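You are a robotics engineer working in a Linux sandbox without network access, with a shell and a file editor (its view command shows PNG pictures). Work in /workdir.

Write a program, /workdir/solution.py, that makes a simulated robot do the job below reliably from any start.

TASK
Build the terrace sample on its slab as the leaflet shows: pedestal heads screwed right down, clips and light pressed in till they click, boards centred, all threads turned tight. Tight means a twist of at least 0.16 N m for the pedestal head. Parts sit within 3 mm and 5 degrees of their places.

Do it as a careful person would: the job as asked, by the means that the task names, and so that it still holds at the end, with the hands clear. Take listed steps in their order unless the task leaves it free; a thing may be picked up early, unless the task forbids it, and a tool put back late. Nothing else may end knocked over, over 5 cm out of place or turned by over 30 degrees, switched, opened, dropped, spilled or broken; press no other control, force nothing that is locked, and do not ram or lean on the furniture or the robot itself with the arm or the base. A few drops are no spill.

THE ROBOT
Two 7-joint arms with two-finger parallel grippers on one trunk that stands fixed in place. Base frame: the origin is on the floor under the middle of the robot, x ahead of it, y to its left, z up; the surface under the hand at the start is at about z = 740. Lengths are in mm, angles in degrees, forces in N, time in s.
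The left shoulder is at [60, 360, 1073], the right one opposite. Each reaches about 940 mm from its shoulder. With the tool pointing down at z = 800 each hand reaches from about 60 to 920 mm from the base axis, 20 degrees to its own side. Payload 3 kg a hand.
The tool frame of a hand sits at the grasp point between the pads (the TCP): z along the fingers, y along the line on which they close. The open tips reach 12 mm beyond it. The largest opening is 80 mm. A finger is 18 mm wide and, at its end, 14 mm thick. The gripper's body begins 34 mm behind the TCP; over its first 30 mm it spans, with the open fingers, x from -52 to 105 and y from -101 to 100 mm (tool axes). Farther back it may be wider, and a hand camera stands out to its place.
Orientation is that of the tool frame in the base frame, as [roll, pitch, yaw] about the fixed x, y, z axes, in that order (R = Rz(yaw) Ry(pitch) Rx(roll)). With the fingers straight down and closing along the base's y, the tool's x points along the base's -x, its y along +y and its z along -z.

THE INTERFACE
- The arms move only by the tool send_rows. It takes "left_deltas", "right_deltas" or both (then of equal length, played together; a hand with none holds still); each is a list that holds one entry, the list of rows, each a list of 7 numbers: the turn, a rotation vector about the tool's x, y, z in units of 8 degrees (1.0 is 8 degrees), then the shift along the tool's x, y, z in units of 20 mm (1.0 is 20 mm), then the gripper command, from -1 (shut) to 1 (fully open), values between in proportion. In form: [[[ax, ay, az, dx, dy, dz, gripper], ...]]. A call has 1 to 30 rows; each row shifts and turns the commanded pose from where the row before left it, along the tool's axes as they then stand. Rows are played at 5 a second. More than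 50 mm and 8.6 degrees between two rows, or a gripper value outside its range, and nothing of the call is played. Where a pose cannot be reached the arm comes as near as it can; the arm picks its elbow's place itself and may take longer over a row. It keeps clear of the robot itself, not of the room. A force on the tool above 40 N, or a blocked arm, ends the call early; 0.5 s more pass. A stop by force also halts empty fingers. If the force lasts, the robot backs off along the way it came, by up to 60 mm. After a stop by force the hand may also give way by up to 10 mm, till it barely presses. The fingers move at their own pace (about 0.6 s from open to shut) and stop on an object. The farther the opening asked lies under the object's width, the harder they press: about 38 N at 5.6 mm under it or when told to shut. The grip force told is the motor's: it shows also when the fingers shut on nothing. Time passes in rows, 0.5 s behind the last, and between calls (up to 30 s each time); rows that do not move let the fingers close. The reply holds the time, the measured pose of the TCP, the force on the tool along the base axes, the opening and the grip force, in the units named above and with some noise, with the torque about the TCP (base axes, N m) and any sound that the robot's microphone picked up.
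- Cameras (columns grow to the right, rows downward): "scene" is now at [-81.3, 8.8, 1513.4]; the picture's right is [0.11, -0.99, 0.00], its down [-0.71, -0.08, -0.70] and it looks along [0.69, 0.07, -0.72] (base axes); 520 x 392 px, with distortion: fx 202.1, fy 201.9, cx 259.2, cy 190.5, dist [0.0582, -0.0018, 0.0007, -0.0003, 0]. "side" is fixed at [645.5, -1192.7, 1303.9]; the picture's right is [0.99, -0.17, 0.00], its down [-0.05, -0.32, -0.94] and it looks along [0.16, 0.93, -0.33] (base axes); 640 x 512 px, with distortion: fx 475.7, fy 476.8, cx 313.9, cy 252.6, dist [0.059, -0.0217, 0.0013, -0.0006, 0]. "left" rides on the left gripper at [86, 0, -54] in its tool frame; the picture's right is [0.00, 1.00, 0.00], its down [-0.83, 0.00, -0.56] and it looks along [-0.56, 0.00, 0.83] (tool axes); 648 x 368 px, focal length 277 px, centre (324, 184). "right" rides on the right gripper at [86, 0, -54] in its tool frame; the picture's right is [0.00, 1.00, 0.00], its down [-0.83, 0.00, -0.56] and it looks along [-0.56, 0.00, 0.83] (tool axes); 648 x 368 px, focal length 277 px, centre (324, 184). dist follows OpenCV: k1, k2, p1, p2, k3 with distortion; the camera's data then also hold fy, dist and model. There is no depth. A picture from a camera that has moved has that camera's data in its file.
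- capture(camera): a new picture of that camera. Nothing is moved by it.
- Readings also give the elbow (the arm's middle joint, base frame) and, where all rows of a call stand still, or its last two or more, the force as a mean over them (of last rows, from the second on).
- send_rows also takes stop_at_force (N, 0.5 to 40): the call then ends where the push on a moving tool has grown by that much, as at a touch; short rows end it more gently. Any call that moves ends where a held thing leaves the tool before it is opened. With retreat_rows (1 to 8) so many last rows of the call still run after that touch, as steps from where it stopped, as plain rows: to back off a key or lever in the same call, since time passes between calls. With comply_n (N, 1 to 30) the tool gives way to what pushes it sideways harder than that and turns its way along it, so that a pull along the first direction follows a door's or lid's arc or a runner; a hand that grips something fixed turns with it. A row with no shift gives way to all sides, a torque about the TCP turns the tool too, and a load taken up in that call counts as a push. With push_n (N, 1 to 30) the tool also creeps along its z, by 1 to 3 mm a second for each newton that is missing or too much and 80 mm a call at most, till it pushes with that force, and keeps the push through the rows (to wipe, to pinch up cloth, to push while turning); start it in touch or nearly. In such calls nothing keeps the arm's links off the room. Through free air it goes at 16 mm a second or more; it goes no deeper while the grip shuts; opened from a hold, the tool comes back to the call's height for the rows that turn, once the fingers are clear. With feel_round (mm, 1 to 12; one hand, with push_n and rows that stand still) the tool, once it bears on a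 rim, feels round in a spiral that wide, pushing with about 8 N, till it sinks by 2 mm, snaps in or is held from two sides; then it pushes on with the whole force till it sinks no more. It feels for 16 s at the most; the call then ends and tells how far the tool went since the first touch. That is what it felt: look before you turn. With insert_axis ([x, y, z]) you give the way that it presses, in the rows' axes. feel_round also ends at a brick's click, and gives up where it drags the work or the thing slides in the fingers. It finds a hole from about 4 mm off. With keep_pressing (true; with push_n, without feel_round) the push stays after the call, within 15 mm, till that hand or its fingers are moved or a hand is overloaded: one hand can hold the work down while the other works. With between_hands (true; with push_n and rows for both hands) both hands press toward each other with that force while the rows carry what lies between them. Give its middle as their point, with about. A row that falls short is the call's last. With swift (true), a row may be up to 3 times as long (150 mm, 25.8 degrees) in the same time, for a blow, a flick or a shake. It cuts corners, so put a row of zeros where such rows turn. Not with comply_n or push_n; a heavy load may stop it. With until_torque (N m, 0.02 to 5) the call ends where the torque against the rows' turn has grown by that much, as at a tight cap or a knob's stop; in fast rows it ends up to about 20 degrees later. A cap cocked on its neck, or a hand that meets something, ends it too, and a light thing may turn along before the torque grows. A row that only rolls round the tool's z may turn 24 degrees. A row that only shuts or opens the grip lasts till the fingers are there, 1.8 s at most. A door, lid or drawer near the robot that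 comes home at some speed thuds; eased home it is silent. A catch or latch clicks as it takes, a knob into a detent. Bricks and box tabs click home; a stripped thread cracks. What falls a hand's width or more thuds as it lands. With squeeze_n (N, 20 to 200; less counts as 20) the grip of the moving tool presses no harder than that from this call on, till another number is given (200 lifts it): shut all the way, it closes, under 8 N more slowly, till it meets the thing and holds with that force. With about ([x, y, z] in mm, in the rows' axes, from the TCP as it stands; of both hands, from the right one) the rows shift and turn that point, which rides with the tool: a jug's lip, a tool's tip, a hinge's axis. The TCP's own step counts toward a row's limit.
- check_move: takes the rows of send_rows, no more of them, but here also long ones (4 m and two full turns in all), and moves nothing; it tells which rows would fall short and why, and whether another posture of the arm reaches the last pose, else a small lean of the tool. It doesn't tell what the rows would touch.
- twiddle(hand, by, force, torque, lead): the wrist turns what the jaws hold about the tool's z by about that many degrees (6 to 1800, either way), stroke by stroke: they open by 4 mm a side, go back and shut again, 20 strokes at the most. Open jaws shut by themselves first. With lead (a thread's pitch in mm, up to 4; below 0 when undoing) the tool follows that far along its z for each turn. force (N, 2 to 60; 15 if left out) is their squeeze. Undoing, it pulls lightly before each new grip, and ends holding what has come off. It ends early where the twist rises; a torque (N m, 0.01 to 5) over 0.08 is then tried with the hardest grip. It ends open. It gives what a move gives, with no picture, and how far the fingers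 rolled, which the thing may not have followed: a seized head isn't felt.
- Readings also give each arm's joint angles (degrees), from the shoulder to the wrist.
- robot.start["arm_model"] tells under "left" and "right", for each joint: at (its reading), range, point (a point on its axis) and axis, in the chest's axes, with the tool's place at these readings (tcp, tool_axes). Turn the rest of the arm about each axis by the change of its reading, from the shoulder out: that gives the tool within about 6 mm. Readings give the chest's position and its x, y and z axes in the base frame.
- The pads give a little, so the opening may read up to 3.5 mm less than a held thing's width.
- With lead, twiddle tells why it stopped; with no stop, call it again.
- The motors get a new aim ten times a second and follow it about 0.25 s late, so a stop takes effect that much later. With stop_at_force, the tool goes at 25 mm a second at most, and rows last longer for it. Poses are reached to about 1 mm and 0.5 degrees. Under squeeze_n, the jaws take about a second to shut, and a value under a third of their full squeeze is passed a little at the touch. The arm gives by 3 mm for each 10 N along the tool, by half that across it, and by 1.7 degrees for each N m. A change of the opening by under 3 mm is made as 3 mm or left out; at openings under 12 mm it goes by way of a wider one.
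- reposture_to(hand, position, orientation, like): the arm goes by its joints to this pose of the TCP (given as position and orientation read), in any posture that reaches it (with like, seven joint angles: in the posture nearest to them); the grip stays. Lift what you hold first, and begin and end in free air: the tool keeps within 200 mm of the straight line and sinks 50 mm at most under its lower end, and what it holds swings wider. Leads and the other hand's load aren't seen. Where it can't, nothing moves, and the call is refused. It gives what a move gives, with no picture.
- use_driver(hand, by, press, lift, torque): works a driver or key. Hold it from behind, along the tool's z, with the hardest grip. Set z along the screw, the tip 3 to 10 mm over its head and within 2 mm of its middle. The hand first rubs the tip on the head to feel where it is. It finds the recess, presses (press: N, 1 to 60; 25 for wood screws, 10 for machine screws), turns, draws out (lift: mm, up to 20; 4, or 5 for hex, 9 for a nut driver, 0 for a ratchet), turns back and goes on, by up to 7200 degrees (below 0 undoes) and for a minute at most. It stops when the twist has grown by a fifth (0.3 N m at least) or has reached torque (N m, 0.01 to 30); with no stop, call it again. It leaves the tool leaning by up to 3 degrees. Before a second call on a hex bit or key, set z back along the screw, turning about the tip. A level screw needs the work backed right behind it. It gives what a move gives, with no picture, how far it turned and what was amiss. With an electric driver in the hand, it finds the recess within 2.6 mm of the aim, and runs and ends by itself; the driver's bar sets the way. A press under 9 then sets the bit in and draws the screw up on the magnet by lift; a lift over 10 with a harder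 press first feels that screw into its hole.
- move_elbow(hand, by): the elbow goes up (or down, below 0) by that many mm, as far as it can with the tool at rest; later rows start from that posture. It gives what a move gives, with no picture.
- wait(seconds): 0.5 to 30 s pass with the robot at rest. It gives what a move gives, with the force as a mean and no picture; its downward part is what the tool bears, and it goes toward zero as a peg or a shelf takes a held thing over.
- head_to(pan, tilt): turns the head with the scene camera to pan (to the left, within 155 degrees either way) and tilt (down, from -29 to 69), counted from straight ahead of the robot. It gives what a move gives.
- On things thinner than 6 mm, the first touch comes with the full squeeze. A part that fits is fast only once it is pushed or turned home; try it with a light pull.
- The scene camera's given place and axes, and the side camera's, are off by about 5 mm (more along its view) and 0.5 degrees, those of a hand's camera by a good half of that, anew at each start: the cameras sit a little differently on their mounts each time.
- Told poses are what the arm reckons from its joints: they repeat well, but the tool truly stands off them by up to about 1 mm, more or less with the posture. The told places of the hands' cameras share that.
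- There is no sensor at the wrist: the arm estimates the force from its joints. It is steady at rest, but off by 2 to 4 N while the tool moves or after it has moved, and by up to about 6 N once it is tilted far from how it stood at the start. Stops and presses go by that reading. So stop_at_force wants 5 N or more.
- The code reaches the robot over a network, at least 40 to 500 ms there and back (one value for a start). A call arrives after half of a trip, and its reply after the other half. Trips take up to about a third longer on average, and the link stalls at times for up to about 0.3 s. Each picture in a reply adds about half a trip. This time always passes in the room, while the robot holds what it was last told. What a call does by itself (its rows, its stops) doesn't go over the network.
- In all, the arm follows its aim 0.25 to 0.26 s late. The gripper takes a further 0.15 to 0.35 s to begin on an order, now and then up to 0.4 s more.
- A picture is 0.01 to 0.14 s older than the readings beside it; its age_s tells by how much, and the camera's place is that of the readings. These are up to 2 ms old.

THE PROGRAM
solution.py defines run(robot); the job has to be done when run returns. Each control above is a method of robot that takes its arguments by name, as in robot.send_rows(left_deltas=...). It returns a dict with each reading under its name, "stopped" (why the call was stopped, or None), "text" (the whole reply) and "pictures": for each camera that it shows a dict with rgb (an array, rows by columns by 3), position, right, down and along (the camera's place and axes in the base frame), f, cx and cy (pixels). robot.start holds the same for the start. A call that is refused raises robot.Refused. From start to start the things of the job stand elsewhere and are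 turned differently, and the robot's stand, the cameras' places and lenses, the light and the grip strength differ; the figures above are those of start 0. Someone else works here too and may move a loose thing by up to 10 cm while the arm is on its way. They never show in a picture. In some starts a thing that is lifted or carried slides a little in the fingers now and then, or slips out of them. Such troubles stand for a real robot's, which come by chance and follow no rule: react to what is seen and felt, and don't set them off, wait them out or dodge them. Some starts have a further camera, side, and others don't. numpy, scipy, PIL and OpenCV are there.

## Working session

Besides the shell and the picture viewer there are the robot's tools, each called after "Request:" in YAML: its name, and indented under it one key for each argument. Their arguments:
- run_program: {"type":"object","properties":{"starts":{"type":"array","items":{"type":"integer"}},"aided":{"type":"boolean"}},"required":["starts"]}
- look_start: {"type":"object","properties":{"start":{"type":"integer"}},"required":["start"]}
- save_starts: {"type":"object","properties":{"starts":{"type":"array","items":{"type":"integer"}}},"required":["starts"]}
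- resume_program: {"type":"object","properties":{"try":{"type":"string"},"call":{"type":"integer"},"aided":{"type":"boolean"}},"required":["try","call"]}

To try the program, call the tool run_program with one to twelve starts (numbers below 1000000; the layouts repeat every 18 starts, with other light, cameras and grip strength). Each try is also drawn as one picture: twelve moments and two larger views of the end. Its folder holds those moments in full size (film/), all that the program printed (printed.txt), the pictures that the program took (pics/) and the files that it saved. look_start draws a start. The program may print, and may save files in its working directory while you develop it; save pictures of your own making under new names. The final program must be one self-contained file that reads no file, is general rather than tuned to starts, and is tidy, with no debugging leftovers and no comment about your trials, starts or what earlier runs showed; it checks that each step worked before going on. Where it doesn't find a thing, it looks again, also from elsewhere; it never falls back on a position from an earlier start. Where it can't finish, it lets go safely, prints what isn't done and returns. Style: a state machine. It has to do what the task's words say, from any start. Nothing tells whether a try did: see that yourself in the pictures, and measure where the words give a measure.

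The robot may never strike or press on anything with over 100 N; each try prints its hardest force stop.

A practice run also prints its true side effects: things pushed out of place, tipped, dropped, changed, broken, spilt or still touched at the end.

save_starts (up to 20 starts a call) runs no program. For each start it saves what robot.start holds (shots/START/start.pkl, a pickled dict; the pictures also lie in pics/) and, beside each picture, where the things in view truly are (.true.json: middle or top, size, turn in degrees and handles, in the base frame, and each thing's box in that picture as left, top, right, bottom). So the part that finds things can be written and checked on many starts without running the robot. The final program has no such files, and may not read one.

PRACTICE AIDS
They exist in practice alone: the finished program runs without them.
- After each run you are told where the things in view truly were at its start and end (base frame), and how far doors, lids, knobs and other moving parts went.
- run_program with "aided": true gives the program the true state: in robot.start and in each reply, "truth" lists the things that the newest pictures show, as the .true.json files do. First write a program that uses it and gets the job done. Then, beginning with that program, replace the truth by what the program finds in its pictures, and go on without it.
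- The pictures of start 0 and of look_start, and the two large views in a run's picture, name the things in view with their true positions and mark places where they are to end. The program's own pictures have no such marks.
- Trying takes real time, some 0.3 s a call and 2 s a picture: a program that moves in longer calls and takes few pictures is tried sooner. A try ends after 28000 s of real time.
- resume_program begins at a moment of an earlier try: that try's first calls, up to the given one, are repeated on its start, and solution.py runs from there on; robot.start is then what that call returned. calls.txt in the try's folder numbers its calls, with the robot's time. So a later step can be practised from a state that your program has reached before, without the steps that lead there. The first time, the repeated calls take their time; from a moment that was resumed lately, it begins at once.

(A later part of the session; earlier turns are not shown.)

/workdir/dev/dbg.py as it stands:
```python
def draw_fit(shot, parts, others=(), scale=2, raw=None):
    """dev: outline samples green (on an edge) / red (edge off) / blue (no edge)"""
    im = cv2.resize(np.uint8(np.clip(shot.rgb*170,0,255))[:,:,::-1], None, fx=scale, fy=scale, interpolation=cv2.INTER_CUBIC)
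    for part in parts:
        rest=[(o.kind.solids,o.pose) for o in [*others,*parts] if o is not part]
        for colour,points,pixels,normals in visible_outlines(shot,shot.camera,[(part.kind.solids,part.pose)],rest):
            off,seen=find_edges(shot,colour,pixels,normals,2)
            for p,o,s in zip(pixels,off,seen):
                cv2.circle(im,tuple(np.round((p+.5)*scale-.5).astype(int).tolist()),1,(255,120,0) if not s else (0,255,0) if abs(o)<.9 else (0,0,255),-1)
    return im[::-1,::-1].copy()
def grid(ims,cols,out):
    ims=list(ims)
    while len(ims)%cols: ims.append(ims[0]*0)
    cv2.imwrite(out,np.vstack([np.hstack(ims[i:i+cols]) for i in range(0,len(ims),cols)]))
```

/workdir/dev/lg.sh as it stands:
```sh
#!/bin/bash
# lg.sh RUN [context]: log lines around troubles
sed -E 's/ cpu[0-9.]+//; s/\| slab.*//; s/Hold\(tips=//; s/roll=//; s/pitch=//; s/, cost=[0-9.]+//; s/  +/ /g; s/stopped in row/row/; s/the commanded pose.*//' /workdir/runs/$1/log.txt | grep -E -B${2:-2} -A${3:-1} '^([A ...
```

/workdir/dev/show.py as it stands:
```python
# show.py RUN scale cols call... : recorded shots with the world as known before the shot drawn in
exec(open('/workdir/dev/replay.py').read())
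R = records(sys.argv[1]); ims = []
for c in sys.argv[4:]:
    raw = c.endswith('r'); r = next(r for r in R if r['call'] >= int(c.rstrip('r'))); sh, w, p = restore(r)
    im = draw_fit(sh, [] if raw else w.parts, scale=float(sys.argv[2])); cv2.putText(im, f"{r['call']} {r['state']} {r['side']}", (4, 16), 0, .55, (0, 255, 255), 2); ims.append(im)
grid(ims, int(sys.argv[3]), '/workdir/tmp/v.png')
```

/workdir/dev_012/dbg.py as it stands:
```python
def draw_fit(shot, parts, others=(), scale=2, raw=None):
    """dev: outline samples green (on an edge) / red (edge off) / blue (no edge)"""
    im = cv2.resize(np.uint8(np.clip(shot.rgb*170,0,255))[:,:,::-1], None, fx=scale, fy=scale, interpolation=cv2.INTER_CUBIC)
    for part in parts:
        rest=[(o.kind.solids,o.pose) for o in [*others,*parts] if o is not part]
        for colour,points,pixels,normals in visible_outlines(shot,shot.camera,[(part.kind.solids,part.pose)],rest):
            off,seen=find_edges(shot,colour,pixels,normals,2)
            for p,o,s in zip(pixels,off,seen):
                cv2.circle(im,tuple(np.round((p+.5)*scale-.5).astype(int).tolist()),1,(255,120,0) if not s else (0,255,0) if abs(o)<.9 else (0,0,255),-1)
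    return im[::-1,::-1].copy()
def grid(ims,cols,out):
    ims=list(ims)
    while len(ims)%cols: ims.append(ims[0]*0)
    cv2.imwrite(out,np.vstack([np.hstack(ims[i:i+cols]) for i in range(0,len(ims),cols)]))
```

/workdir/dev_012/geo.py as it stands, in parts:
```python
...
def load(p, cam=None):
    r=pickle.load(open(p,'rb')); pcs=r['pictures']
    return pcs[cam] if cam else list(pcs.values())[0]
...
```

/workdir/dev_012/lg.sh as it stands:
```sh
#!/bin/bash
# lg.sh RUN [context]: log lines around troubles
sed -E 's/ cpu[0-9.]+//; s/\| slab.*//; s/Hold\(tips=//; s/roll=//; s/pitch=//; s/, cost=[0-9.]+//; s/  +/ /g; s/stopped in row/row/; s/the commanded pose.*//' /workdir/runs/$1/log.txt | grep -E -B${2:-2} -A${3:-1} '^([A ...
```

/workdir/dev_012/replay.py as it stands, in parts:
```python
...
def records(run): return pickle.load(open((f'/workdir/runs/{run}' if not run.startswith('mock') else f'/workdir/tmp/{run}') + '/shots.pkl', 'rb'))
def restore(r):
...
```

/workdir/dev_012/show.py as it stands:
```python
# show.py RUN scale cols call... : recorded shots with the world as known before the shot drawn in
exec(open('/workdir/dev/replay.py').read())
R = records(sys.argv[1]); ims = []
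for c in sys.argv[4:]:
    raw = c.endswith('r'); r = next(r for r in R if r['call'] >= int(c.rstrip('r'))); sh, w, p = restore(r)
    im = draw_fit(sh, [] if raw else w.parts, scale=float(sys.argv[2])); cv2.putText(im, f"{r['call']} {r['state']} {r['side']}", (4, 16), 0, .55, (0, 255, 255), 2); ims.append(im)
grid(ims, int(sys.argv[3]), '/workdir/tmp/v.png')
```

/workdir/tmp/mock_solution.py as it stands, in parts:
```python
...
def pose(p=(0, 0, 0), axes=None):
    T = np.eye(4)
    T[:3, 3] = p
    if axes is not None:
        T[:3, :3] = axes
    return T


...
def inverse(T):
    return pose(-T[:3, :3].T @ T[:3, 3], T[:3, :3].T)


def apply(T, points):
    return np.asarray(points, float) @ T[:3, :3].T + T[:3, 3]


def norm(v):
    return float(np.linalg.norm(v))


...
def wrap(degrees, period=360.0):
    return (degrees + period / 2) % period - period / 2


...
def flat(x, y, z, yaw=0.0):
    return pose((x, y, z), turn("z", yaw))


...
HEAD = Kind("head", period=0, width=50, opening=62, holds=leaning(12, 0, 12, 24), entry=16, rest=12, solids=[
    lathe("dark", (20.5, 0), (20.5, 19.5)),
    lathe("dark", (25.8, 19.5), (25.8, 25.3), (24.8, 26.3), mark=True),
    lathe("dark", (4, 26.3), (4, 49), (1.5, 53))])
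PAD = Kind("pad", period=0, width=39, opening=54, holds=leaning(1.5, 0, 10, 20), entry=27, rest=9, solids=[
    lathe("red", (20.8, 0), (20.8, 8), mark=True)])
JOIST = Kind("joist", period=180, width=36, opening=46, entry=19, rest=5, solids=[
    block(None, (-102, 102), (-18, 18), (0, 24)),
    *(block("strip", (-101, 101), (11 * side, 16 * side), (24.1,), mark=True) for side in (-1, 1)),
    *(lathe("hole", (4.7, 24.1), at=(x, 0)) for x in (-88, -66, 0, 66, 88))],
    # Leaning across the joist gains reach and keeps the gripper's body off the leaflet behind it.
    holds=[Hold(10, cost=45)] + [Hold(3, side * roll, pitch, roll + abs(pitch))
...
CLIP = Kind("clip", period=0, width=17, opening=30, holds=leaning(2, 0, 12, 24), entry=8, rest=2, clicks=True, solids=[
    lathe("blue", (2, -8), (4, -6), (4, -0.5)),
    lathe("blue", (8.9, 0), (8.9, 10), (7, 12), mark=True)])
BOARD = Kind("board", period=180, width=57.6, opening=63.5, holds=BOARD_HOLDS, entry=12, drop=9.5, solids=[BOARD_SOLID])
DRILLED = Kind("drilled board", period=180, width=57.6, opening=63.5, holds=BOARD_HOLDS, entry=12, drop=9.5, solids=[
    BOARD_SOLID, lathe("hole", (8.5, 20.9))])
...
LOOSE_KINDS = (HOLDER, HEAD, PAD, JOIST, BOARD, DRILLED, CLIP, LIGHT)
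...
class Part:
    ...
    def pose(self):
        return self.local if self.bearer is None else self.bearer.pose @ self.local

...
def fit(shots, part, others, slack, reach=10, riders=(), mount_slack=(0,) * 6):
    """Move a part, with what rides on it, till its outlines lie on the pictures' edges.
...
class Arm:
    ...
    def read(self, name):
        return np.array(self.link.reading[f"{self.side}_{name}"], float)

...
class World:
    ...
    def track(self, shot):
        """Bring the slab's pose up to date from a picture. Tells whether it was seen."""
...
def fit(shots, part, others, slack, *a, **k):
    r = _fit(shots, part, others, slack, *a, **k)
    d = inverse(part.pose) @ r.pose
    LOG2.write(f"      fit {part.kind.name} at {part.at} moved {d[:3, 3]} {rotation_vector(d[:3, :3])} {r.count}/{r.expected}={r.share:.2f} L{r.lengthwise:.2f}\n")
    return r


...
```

```bash
cd /workdir; cat > dev/audit.py <<'E'
# audit.py RUN...: clicks, torque stops, wriggles and the boards' true offsets at the last picture
exec(open('/workdir/dev/replay.py').read())
import re
for run in sys.argv[1:]:
    log=open(f'/workdir/runs/{run}/log2.txt').read(); l1=open(f'/workdir/runs/{run}/log.txt').read()
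    R=records(run); r=R[-1]; T=r['truth']; out=''
    H=np.array([t['centre'][:2] for t in T if t['name']=='pedestal head' or t['name']=='joist pad'])
    sh,w,p=restore(r); w.track(sh)
    if len(H)>=4:
        L=apply(inverse(w.slab.pose),np.c_[H,np.zeros(len(H))])[:,:2]; N=np.sign(L)*(88,80); d=(L-N).mean(0); a=np.mean([(n[0]*(l-d)[1]-n[1]*(l-d)[0])/(n@n) for n,l in zip(N,L)])
        S=w.slab.pose@flat(*d,0,np.degrees(a))
        for t in sorted((t for t in T if 'teak' in t['name']),key=lambda t:t['centre'][0]):
            q=apply(inverse(S),t['centre']); b=min((b for b in w.parts if b.kind in (BOARD,DRILLED)),key=lambda b:norm(b.at-t['centre']))
            f=fit([sh],b,w.parts,(5,1,0.3,0,0,0.7),10); m=(inverse(w.slab.pose)@f.pose)[:2,3]
            out+=f" ({wrap(q[0],66):.1f},{q[1]:.1f}|{m[1]:.1f})"
        out+=f' slabfit {-d}'
    print(run,'snaps',len(re.findall('heard: snap',log)),'push',l1.count(' PUSH>'),'wriggles',len(re.findall(r'LOWER t\S+ . n11 ',log)),'centrings',len(re.findall(r'(CHECK|CENTRE) t\S+ . n.* w0.0',log))//4,out)
E
python3 dev/audit.py $(ls runs | grep ^013); dev/lg.sh 013_start11 3 6
```

```text
013_start10 snaps 7 push 0 wriggles 1 centrings 1  (0.2,-0.3|0.0) (-0.8,-1.5|-1.1) (-0.8,-0.7|-0.3) slabfit [-0.3  0.1]
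013_start11 snaps 7 push 0 wriggles 0 centrings 2  (-0.9,-1.0|0.3) (-0.6,-2.1|-1.0) (-1.5,-1.2|-0.4) slabfit [-2.1 -1.1]
013_start12 snaps 7 push 0 wriggles 1 centrings 0  (-0.5,-1.2|0.5) (-1.5,-0.9|0.2) (-1.5,-0.6|0.5) slabfit [-1.5 -1.7]
013_start14 snaps 7 push 1 wriggles 0 centrings 0  (-0.2,0.3|0.7) (-1.1,-0.2|1.1) (-0.9,-1.6|-0.7) slabfit [-0.7 -0.6]
013_start15 snaps 7 push 0 wriggles 0 centrings 0  (-0.5,-3.2|-1.2) (-1.3,-1.2|0.5) (-1.2,-0.3|0.9) slabfit [-1.7 -2.1]
013_start16 snaps 7 push 0 wriggles 0 centrings 2  (-0.4,-0.3|0.6) (-1.4,0.2|0.7) (-1.4,-0.4|-0.0) slabfit [-2.  -0.4]
013_start17 snaps 7 push 0 wriggles 0 centrings 0  (-0.9,-1.7|-0.2) (-1.7,-0.3|1.2) (-1.3,-1.8|-0.7) slabfit [-1.  -0.5]
013_start9 snaps 7 push 0 wriggles 0 centrings 0  (-0.7,-0.1|0.0) (-1.0,-0.3|-0.3) (-0.2,-0.3|0.1) slabfit [-1.1 -0.8]
[194] t385 CHOOSE>SIGHT seat4 right pad [ 782.6 -392.5 740.1] 1.5, 0, 0) turn 15 cost 1 RELAY
[194] t390 SIGHT>GRASP pad [ 782.2 -392. 739.9] err [ 0.2 -0. -0.1] tilt 0.0/0
[196] t396 GRASP>CARRY w38.9
 ! 201 ['heard: thud', 'row 12 (right hand): the held thing left the tool; 
CARRY: the pad left the fingers
[200] t399 CARRY>RECOVER
[203] t402 CHOOSE>SIGHT seat4 right pad [ 643.3 -363.3 740.1] 1.5, 0, 0) turn 0 cost 2 RELAY
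[203] t406 SIGHT>GRASP pad [ 643.2 -362.4 739.9] err [ 0.2 0.6 -0.1] tilt 0.0/0
[205] t413 GRASP>CARRY w38.6
[209] t417 CARRY>LOWER pad [687.7 55.2 824. ] err [-0.3 1.2 -1. ] tilt 0.1/0 inhand [-0.8 0.4 14.9] [-0. 0.1 0.1] 
--
[256] t493 LOWER>RELEASE off [ 0.1 0.3 -1.1] F[-0.4 -1. 3.3]
[261] t497 CHECK>CHOOSE pad [606.3 139.7 803.6] err [ 0.3 -0.3 0.6] tilt 0.0/0 
[263] t497 CHOOSE>SIGHT seat7 right pad [ 715. -336.3 739.6] 1.5, 0, 0) turn 15 cost 0 
SIGHT: the fingers have no room at the pad
[263] t501 SIGHT>RECOVER pad [ 714.8 -336.3 739.5] err [-0.2 -0.3 -0.5] tilt 0.0/0
[267] t504 CHOOSE>DRAG
[267] t519 DRAG>CHOOSE 
[275] t519 CHOOSE>SIGHT seat7 right pad [ 690.8 -337.4 740.1] 1.5, 0, 0) turn 15 cost 0 
[275] t522 SIGHT>GRASP pad [ 690. -337.4 740. ] err [-0. 0.6 -0. ] tilt 0.0/0
```

View /workdir/runs/013_start17/film.png

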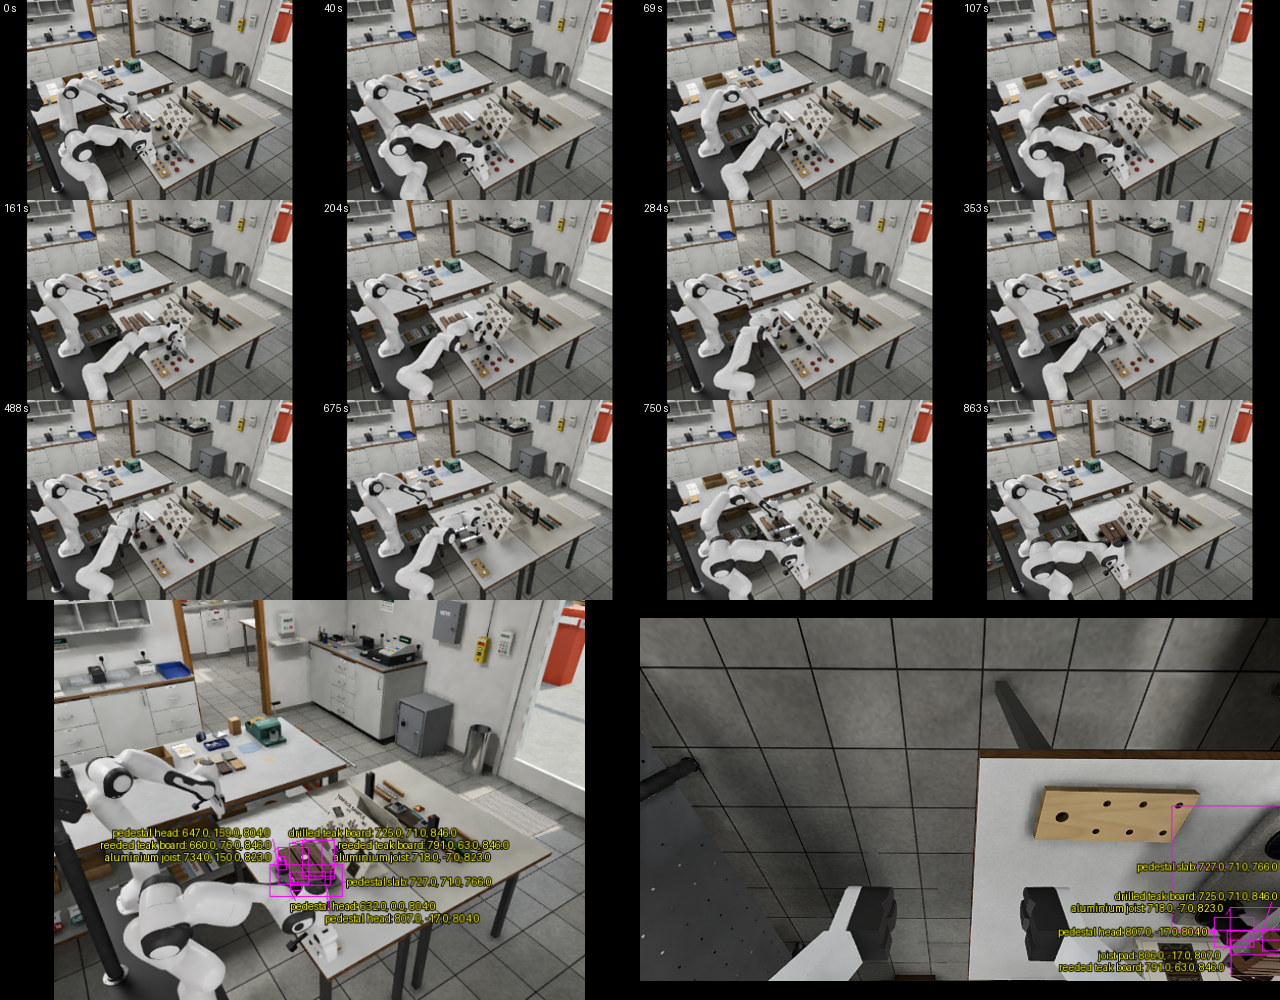

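```bash
cd /workdir; cat > tmp/t23.py <<'E'
exec(open('/workdir/dev/replay.py').read())
import os
E={k:[] for k in 'ABC'}
for run in sorted(r for r in os.listdir('/workdir/runs') if r[:3] in('013','012')):
    R=records(run)
    for r in R:
        if not (r['state'] in('CENTRE',) or (r['state']=='CHECK' and r['seat'] in (16,17,18))): continue
        T=r['truth']; H=np.array([t['centre'][:2] for t in T if t['name']=='pedestal head' or t['name']=='joist pad'])
        if len(H)<4: continue
        out=f"{run} {r['call']} {r['state']} {r['side'][0]} "
        for k,kinds in (('A',LOOSE_KINDS),('B',(HEAD,PAD,JOIST,CLIP)),('C',(HEAD,PAD))):
            sh,w,p=restore(r)
            f=fit([sh],w.slab,w.parts,(4,4,0.6,0,0,1.2),8,riders=[m for m in w.mounted if m.kind in kinds]); w.slab.pose=f.pose
            L=apply(inverse(w.slab.pose),np.c_[H,np.zeros(len(H))])[:,:2]; N=np.sign(L)*(88,80); d=(L-N).mean(0); a=np.mean([(n[0]*(l-d)[1]-n[1]*(l-d)[0])/(n@n) for n,l in zip(N,L)])
            S=w.slab.pose@flat(*d,0,np.degrees(a)); e=[]
            for t in (t for t in T if 'teak' in t['name'] and t['centre'][2]>840):
                q=apply(inverse(S),t['centre']); b=min((b for b in w.parts if b.kind in (BOARD,DRILLED)),key=lambda b:norm(b.at-t['centre']))
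                if r['state']=='CHECK' and b is not p: continue
                g=fit([sh],b,w.parts,(5,1,0.3,0,0,0.7),10); e.append((inverse(w.slab.pose)@g.pose)[1,3]-q[1])
            E[k]+=[(r['state'],x) for x in e]; out+=f" | {f.count}/{f.expected} {-d} {np.array(e)}"
        if r['state']=='CENTRE': print(out)
for k in E:
    for s in ('CHECK','CENTRE'):
        v=np.array([x for t,x in E[k] if t==s]); print(k,s,len(v),round(v.mean(),2),round(v.std(),2),round(abs(v).max(),1))
E
python3 tmp/t23.py; python3 dev/show.py 013_start15 1.5 1 999 2>/dev/null || python3 - <<'E'
exec(open('/workdir/dev/replay.py').read())
r=records('013_start15')[-1]; sh,w,p=restore(r); w.track(sh); grid([draw_fit(sh,w.parts,scale=2)],1,'/workdir/tmp/v.png')
E
```

```text
012_start4 551 CENTRE l  | 492/568 [-0.6 -0.6] [0.2 0.8 0.2] | 33/46 [-0.4 -0.3] [-0.1  0.6  0. ] | 29/29 [-0.4 -0.3] [-0.1  0.5  0. ]
012_start5 566 CENTRE l  | 422/558 [-1.1 -0.9] [0.9 0.1 0.8] | 32/48 [-0.9 -0.7] [ 0.6 -0.1  0.6] | 30/31 [-0.9 -0.7] [ 0.7 -0.   0.7]
012_start7 643 CENTRE l  | 401/557 [-0.7 -1. ] [-0.   0.5 -0.2] | 31/44 [ 0.  -1.1] [-0.   0.6  0.2] | 28/28 [ 0.  -1.1] [-0.1  0.6  0.2]
012_start7 650 CENTRE r  | 489/608 [-0.1 -0.5] [-0.   0.1  0. ] | 34/38 [0.3 0. ] [-0.8 -0.5 -0.4] | 22/22 [0.7 0.2] [-1.1 -0.7 -0.5]
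012_start8 531 CENTRE l  | 469/560 [0.2 0. ] [ 0.2 -0.4 -0.2] | 36/49 [0.4 0.1] [ 0.1 -0.4 -0. ] | 31/31 [0.4 0.1] [ 0.1 -0.4 -0. ]
013_start10 513 CENTRE l  | 418/559 [-0.8 -2. ] [0.5 1.1 0.9] | 37/51 [ 0.7 -1. ] [-0.2  0.2 -0. ] | 33/34 [ 0.7 -1.1] [-0.1  0.2  0. ]
013_start10 520 CENTRE r  | 396/528 [-0.2  0.1] [0.3 0.3 0.4] | 90/109 [1.  0.7] [-0.3 -0.3 -0.4] | 76/81 [1.1 0.7] [-0.3 -0.3 -0.5]
013_start11 534 CENTRE l  | 302/490 [-1.1 -0. ] [0.8 1.4 0.2] | 36/49 [0.5 1.1] [-0.3  0.3 -0.6] | 32/32 [0.5 1.1] [-0.2  0.3 -0.6]
013_start11 541 CENTRE r  | 346/541 [-1.4 -0.5] [0.7 0.8 0.9] | 89/114 [0.7 0.8] [-0.6 -0.5 -0.2] | 73/82 [0.7 0.8] [-0.7 -0.6 -0.3]
013_start11 547 CENTRE r  | 359/578 [-2. -1.] [0.7 1.  1.2] | 35/43 [0.4 0.6] [-0.9 -0.6 -0.3] | 21/24 [0.4 0.7] [-1.1 -0.7 -0.4]
013_start12 511 CENTRE l  | 432/559 [-1.4 -1.9] [1.7 1.2 0.9] | 36/50 [-0.3 -0.1] [ 0.4 -0.4 -0.6] | 31/31 [-0.3 -0.1] [ 0.5 -0.4 -0.5]
013_start14 522 CENTRE l  | 483/556 [-0.7 -0.8] [0.9 1.4 0.4] | 31/48 [ 0.7 -0. ] [ 0.4  0.7 -0.2] | 30/30 [ 0.7 -0. ] [ 0.5  0.8 -0.2]
013_start15 487 CENTRE l  | 429/543 [-1.6 -2.3] [1.9 1.8 1.4] | 37/53 [-0.1 -0.4] [ 0.1 -0.1 -0.3] | 33/33 [-0.1 -0.4] [ 0.1 -0.  -0.3]
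013_start16 509 CENTRE l  | 458/545 [-2.  -0.2] [ 0.3  0.4 -0.3] | 32/49 [-1.  -0.6] [0.8 0.8 0.1] | 29/31 [-1.  -0.6] [0.8 0.9 0.1]
013_start16 515 CENTRE l  | 439/532 [-1.9 -0.4] [0.4 0.5 0.9] | 89/112 [-0.8 -0.5] [0.8 0.8 1. ] | 80/86 [-0.7 -0.5] [0.8 0.8 1. ]
013_start17 509 CENTRE l  | 451/555 [-1.  -0.7] [1.5 1.6 0.9] | 35/51 [0.7 0.7] [ 0.2  0.3 -0.2] | 33/33 [0.7 0.7] [ 0.3  0.3 -0.1]
013_start9 500 CENTRE l  | 363/539 [-0.9 -0.9] [ 0.2 -0.   0.1] | 40/53 [ 0.1 -0.7] [ 0.  -0.2  0. ] | 33/33 [ 0.1 -0.8] [ 0.1 -0.2  0.1]
A CHECK 38 -0.19 0.38 1.1
A CENTRE 51 0.63 0.57 1.9
B CHECK 38 -0.07 0.45 1.0
B CENTRE 51 0.0 0.47 1.0
C CHECK 38 0.13 0.39 0.9
C CENTRE 51 -0.0 0.51 1.1
```

View /workdir/tmp/v.png

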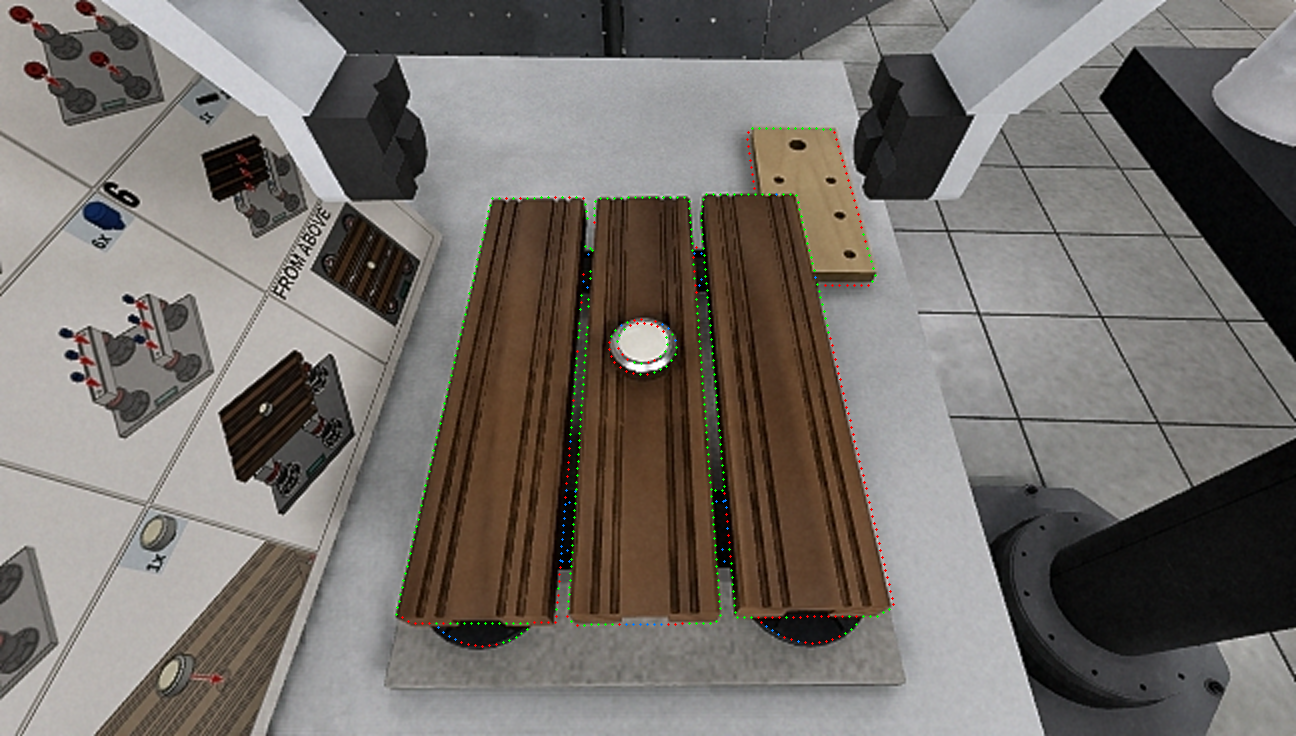

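```bash
cd /workdir; sed -e "s/r\['state'\] in('CENTRE',) or (r\['state'\]=='CHECK' and r\['seat'\] in (16,17,18))/r['state']=='RETURN_SLAB'/; s/if r\['state'\]=='CENTRE': print/if 1: print/; s/for s in ('CHECK','CENTRE')/for s in ('RETURN_SLAB',)/; s/(4,4,0.6,0,0,1.2),8,riders/(5,5,0.6,0,0,1.5),10,riders/" tmp/t23.py > tmp/t24.py; python3 tmp/t24.py;  python3 - <<'E'
exec(open('/workdir/dev/replay.py').read())
r=[r for r in records('013_start15') if r['state']=='RETURN_SLAB'][-1]; sh,w,p=restore(r); print(w.track(sh)); grid([draw_fit(sh,w.parts,scale=2)],1,'/workdir/tmp/v.png')
E
```

```text
012_start4 561 RETURN_SLAB l  | 333/471 [-0.3 -0.9] [ 0.2 -0.   0.4] | 185/216 [-0.3 -0.6] [-0.1 -0.5 -0.1] | 161/176 [-0.3 -0.5] [-0.1 -0.5 -0.1]
012_start5 576 RETURN_SLAB l  | 315/454 [-0.9 -0.8] [1.  0.7 0.6] | 152/201 [-0.6 -0.5] [0.7 0.3 0.3] | 136/174 [-0.6 -0.5] [0.7 0.2 0.3]
012_start7 661 RETURN_SLAB l  | 325/472 [ 0.3 -2.1] [0.9 0.9 2. ] | 170/206 [ 0.3 -1. ] [ 0.  -0.3  0.7] | 155/181 [ 0.3 -1. ] [ 0.  -0.3  0.6]
012_start8 537 RETURN_SLAB l  | 422/467 [ 0.7 -0.3] [ 0.6  0.5 -0.2] | 164/194 [ 0.8 -0.1] [ 0.1  0.3 -0.1] | 145/174 [ 0.8 -0.1] [ 0.1  0.2 -0.1]
013_start10 511 RETURN_SLAB l  | 339/451 [ 0.7 -2.7] [1.1 1.7 1.4] | 156/197 [ 0.8 -1.4] [-0.3  0.2  0. ] | 139/176 [ 0.8 -1.3] [-0.3  0.1 -0.1]
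013_start11 532 RETURN_SLAB l  | 376/470 [0.  0.4] [0.2 1.1 0.4] | 180/223 [0.2 1. ] [-0.4  0.3 -0.3] | 165/187 [0.2 1.1] [-0.4  0.3 -0.4]
013_start12 509 RETURN_SLAB l  | 373/463 [-0.2 -1.2] [1.4 0.7 1. ] | 179/212 [-0.5 -0.1] [ 0.4 -0.5 -0.4] | 158/177 [-0.5 -0. ] [ 0.4 -0.5 -0.5]
013_start14 520 RETURN_SLAB l  | 409/469 [ 0.6 -0.2] [ 0.7  0.9 -0.2] | 166/209 [0.7 0.2] [ 0.1  0.4 -0.5] | 146/175 [0.7 0.2] [ 0.1  0.4 -0.5]
013_start15 485 RETURN_SLAB l  | 346/462 [-0.1 -1.8] [1.6 1.5 1.2] | 175/219 [ 0.  -0.1] [-0.1 -0.2 -0.6] | 159/180 [ 0.  -0.1] [-0.1 -0.2 -0.5]
013_start16 507 RETURN_SLAB l  | 350/437 [-0.5 -0.4] [ 0.4  0.4 -0. ] | 149/188 [-0.7 -0.5] [ 0.6  0.5 -0. ] | 128/168 [-0.6 -0.5] [ 0.6  0.5 -0.1]
013_start17 507 RETURN_SLAB l  | 362/458 [ 0.4 -0.2] [1.3 1.3 0.9] | 148/200 [0.6 1.1] [ 0.1 -0.1 -0.3] | 138/177 [0.6 1.1] [ 0.  -0.2 -0.3]
A RETURN_SLAB 33 0.82 0.55 2.0
B RETURN_SLAB 33 0.01 0.35 0.7
C RETURN_SLAB 33 -0.03 0.35 0.7
True
```

View /workdir/tmp/v.png

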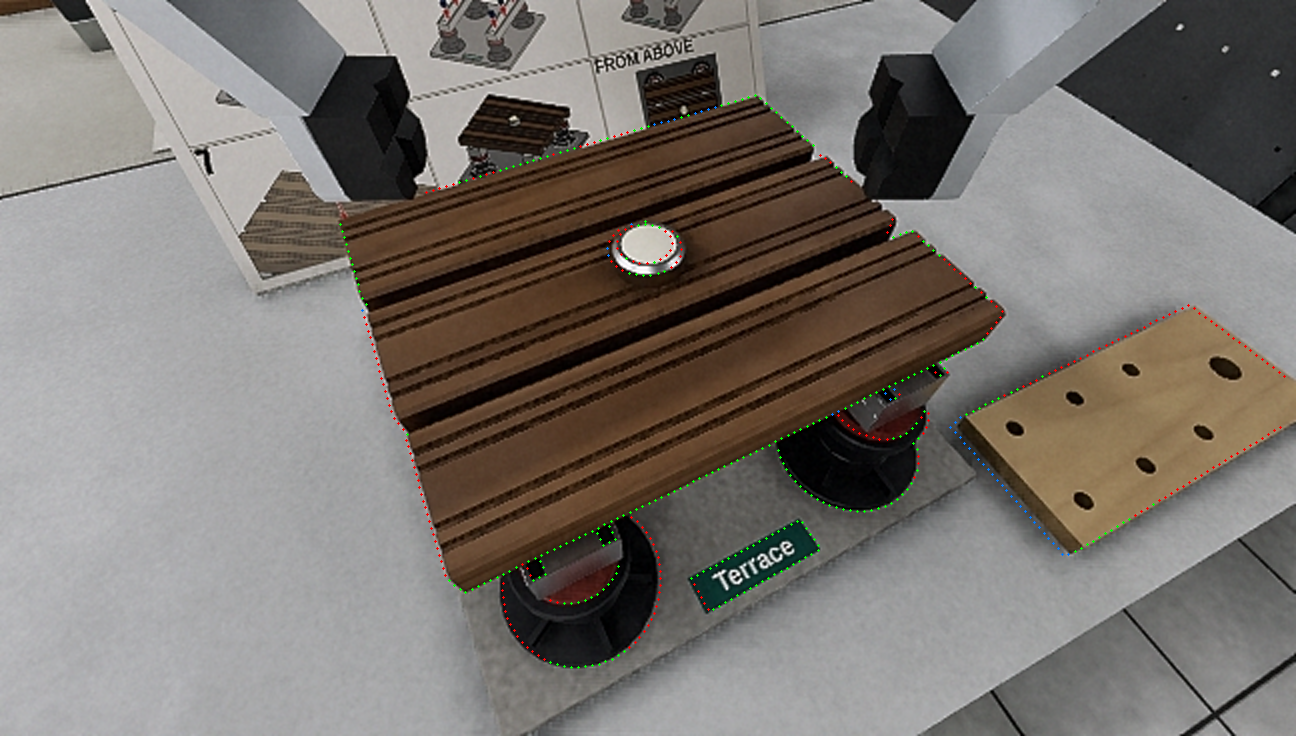

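```bash
cd /workdir; python3 - <<'E'
import pickle
s=pickle.load(open('shots/0/start.pkl','rb'))
m=s['arm_model']['right']; print(m['range'], m['at'])
E
grep -n "def draw_fit" -A14 dev/dbg.py | cut -c1-200; sed -n '/def check(self)/,/def riders/p' dev/p6_job.py | head -5
```

```text
[[-164.0, 164.0], [-99.0, 99.0], [-164.0, 164.0], [6.0, 174.0], [-164.0, 164.0], [-33.0, 179.0], [-209.0, 119.0]] [7.66, -9.16, 5.64, 131.33, 1.06, 57.81, 12.66]
1:def draw_fit(shot, parts, others=(), scale=2, raw=None):
2-    """dev: outline samples green (on an edge) / red (edge off) / blue (no edge)"""
3-    im = cv2.resize(np.uint8(np.clip(shot.rgb*170,0,255))[:,:,::-1], None, fx=scale, fy=scale, interpolation=cv2.INTER_CUBIC)
4-    for part in parts:
5-        rest=[(o.kind.solids,o.pose) for o in [*others,*parts] if o is not part]
6-        for colour,points,pixels,normals in visible_outlines(shot,shot.camera,[(part.kind.solids,part.pose)],rest):
7-            off,seen=find_edges(shot,colour,pixels,normals,2)
8-            for p,o,s in zip(pixels,off,seen):
9-                cv2.circle(im,tuple(np.round((p+.5)*scale-.5).astype(int).tolist()),1,(255,120,0) if not s else (0,255,0) if abs(o)<.9 else (0,0,255),-1)
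10-    return im[::-1,::-1].copy()
11-def grid(ims,cols,out):
12-    ims=list(ims)
13-    while len(ims)%cols: ims.append(ims[0]*0)
14-    cv2.imwrite(out,np.vstack([np.hstack(ims[i:i+cols]) for i in range(0,len(ims),cols)]))
    def check(self):
        """See that the part sits where it belongs; if it doesn't seem to, look from another side as well."""
        world, arm, part = self.world, self.plan.arm, self.plan.part
        kind, place = part.kind, self.goal @ spin("z", self.plan.turn)
        for aside in (0, 50):
```

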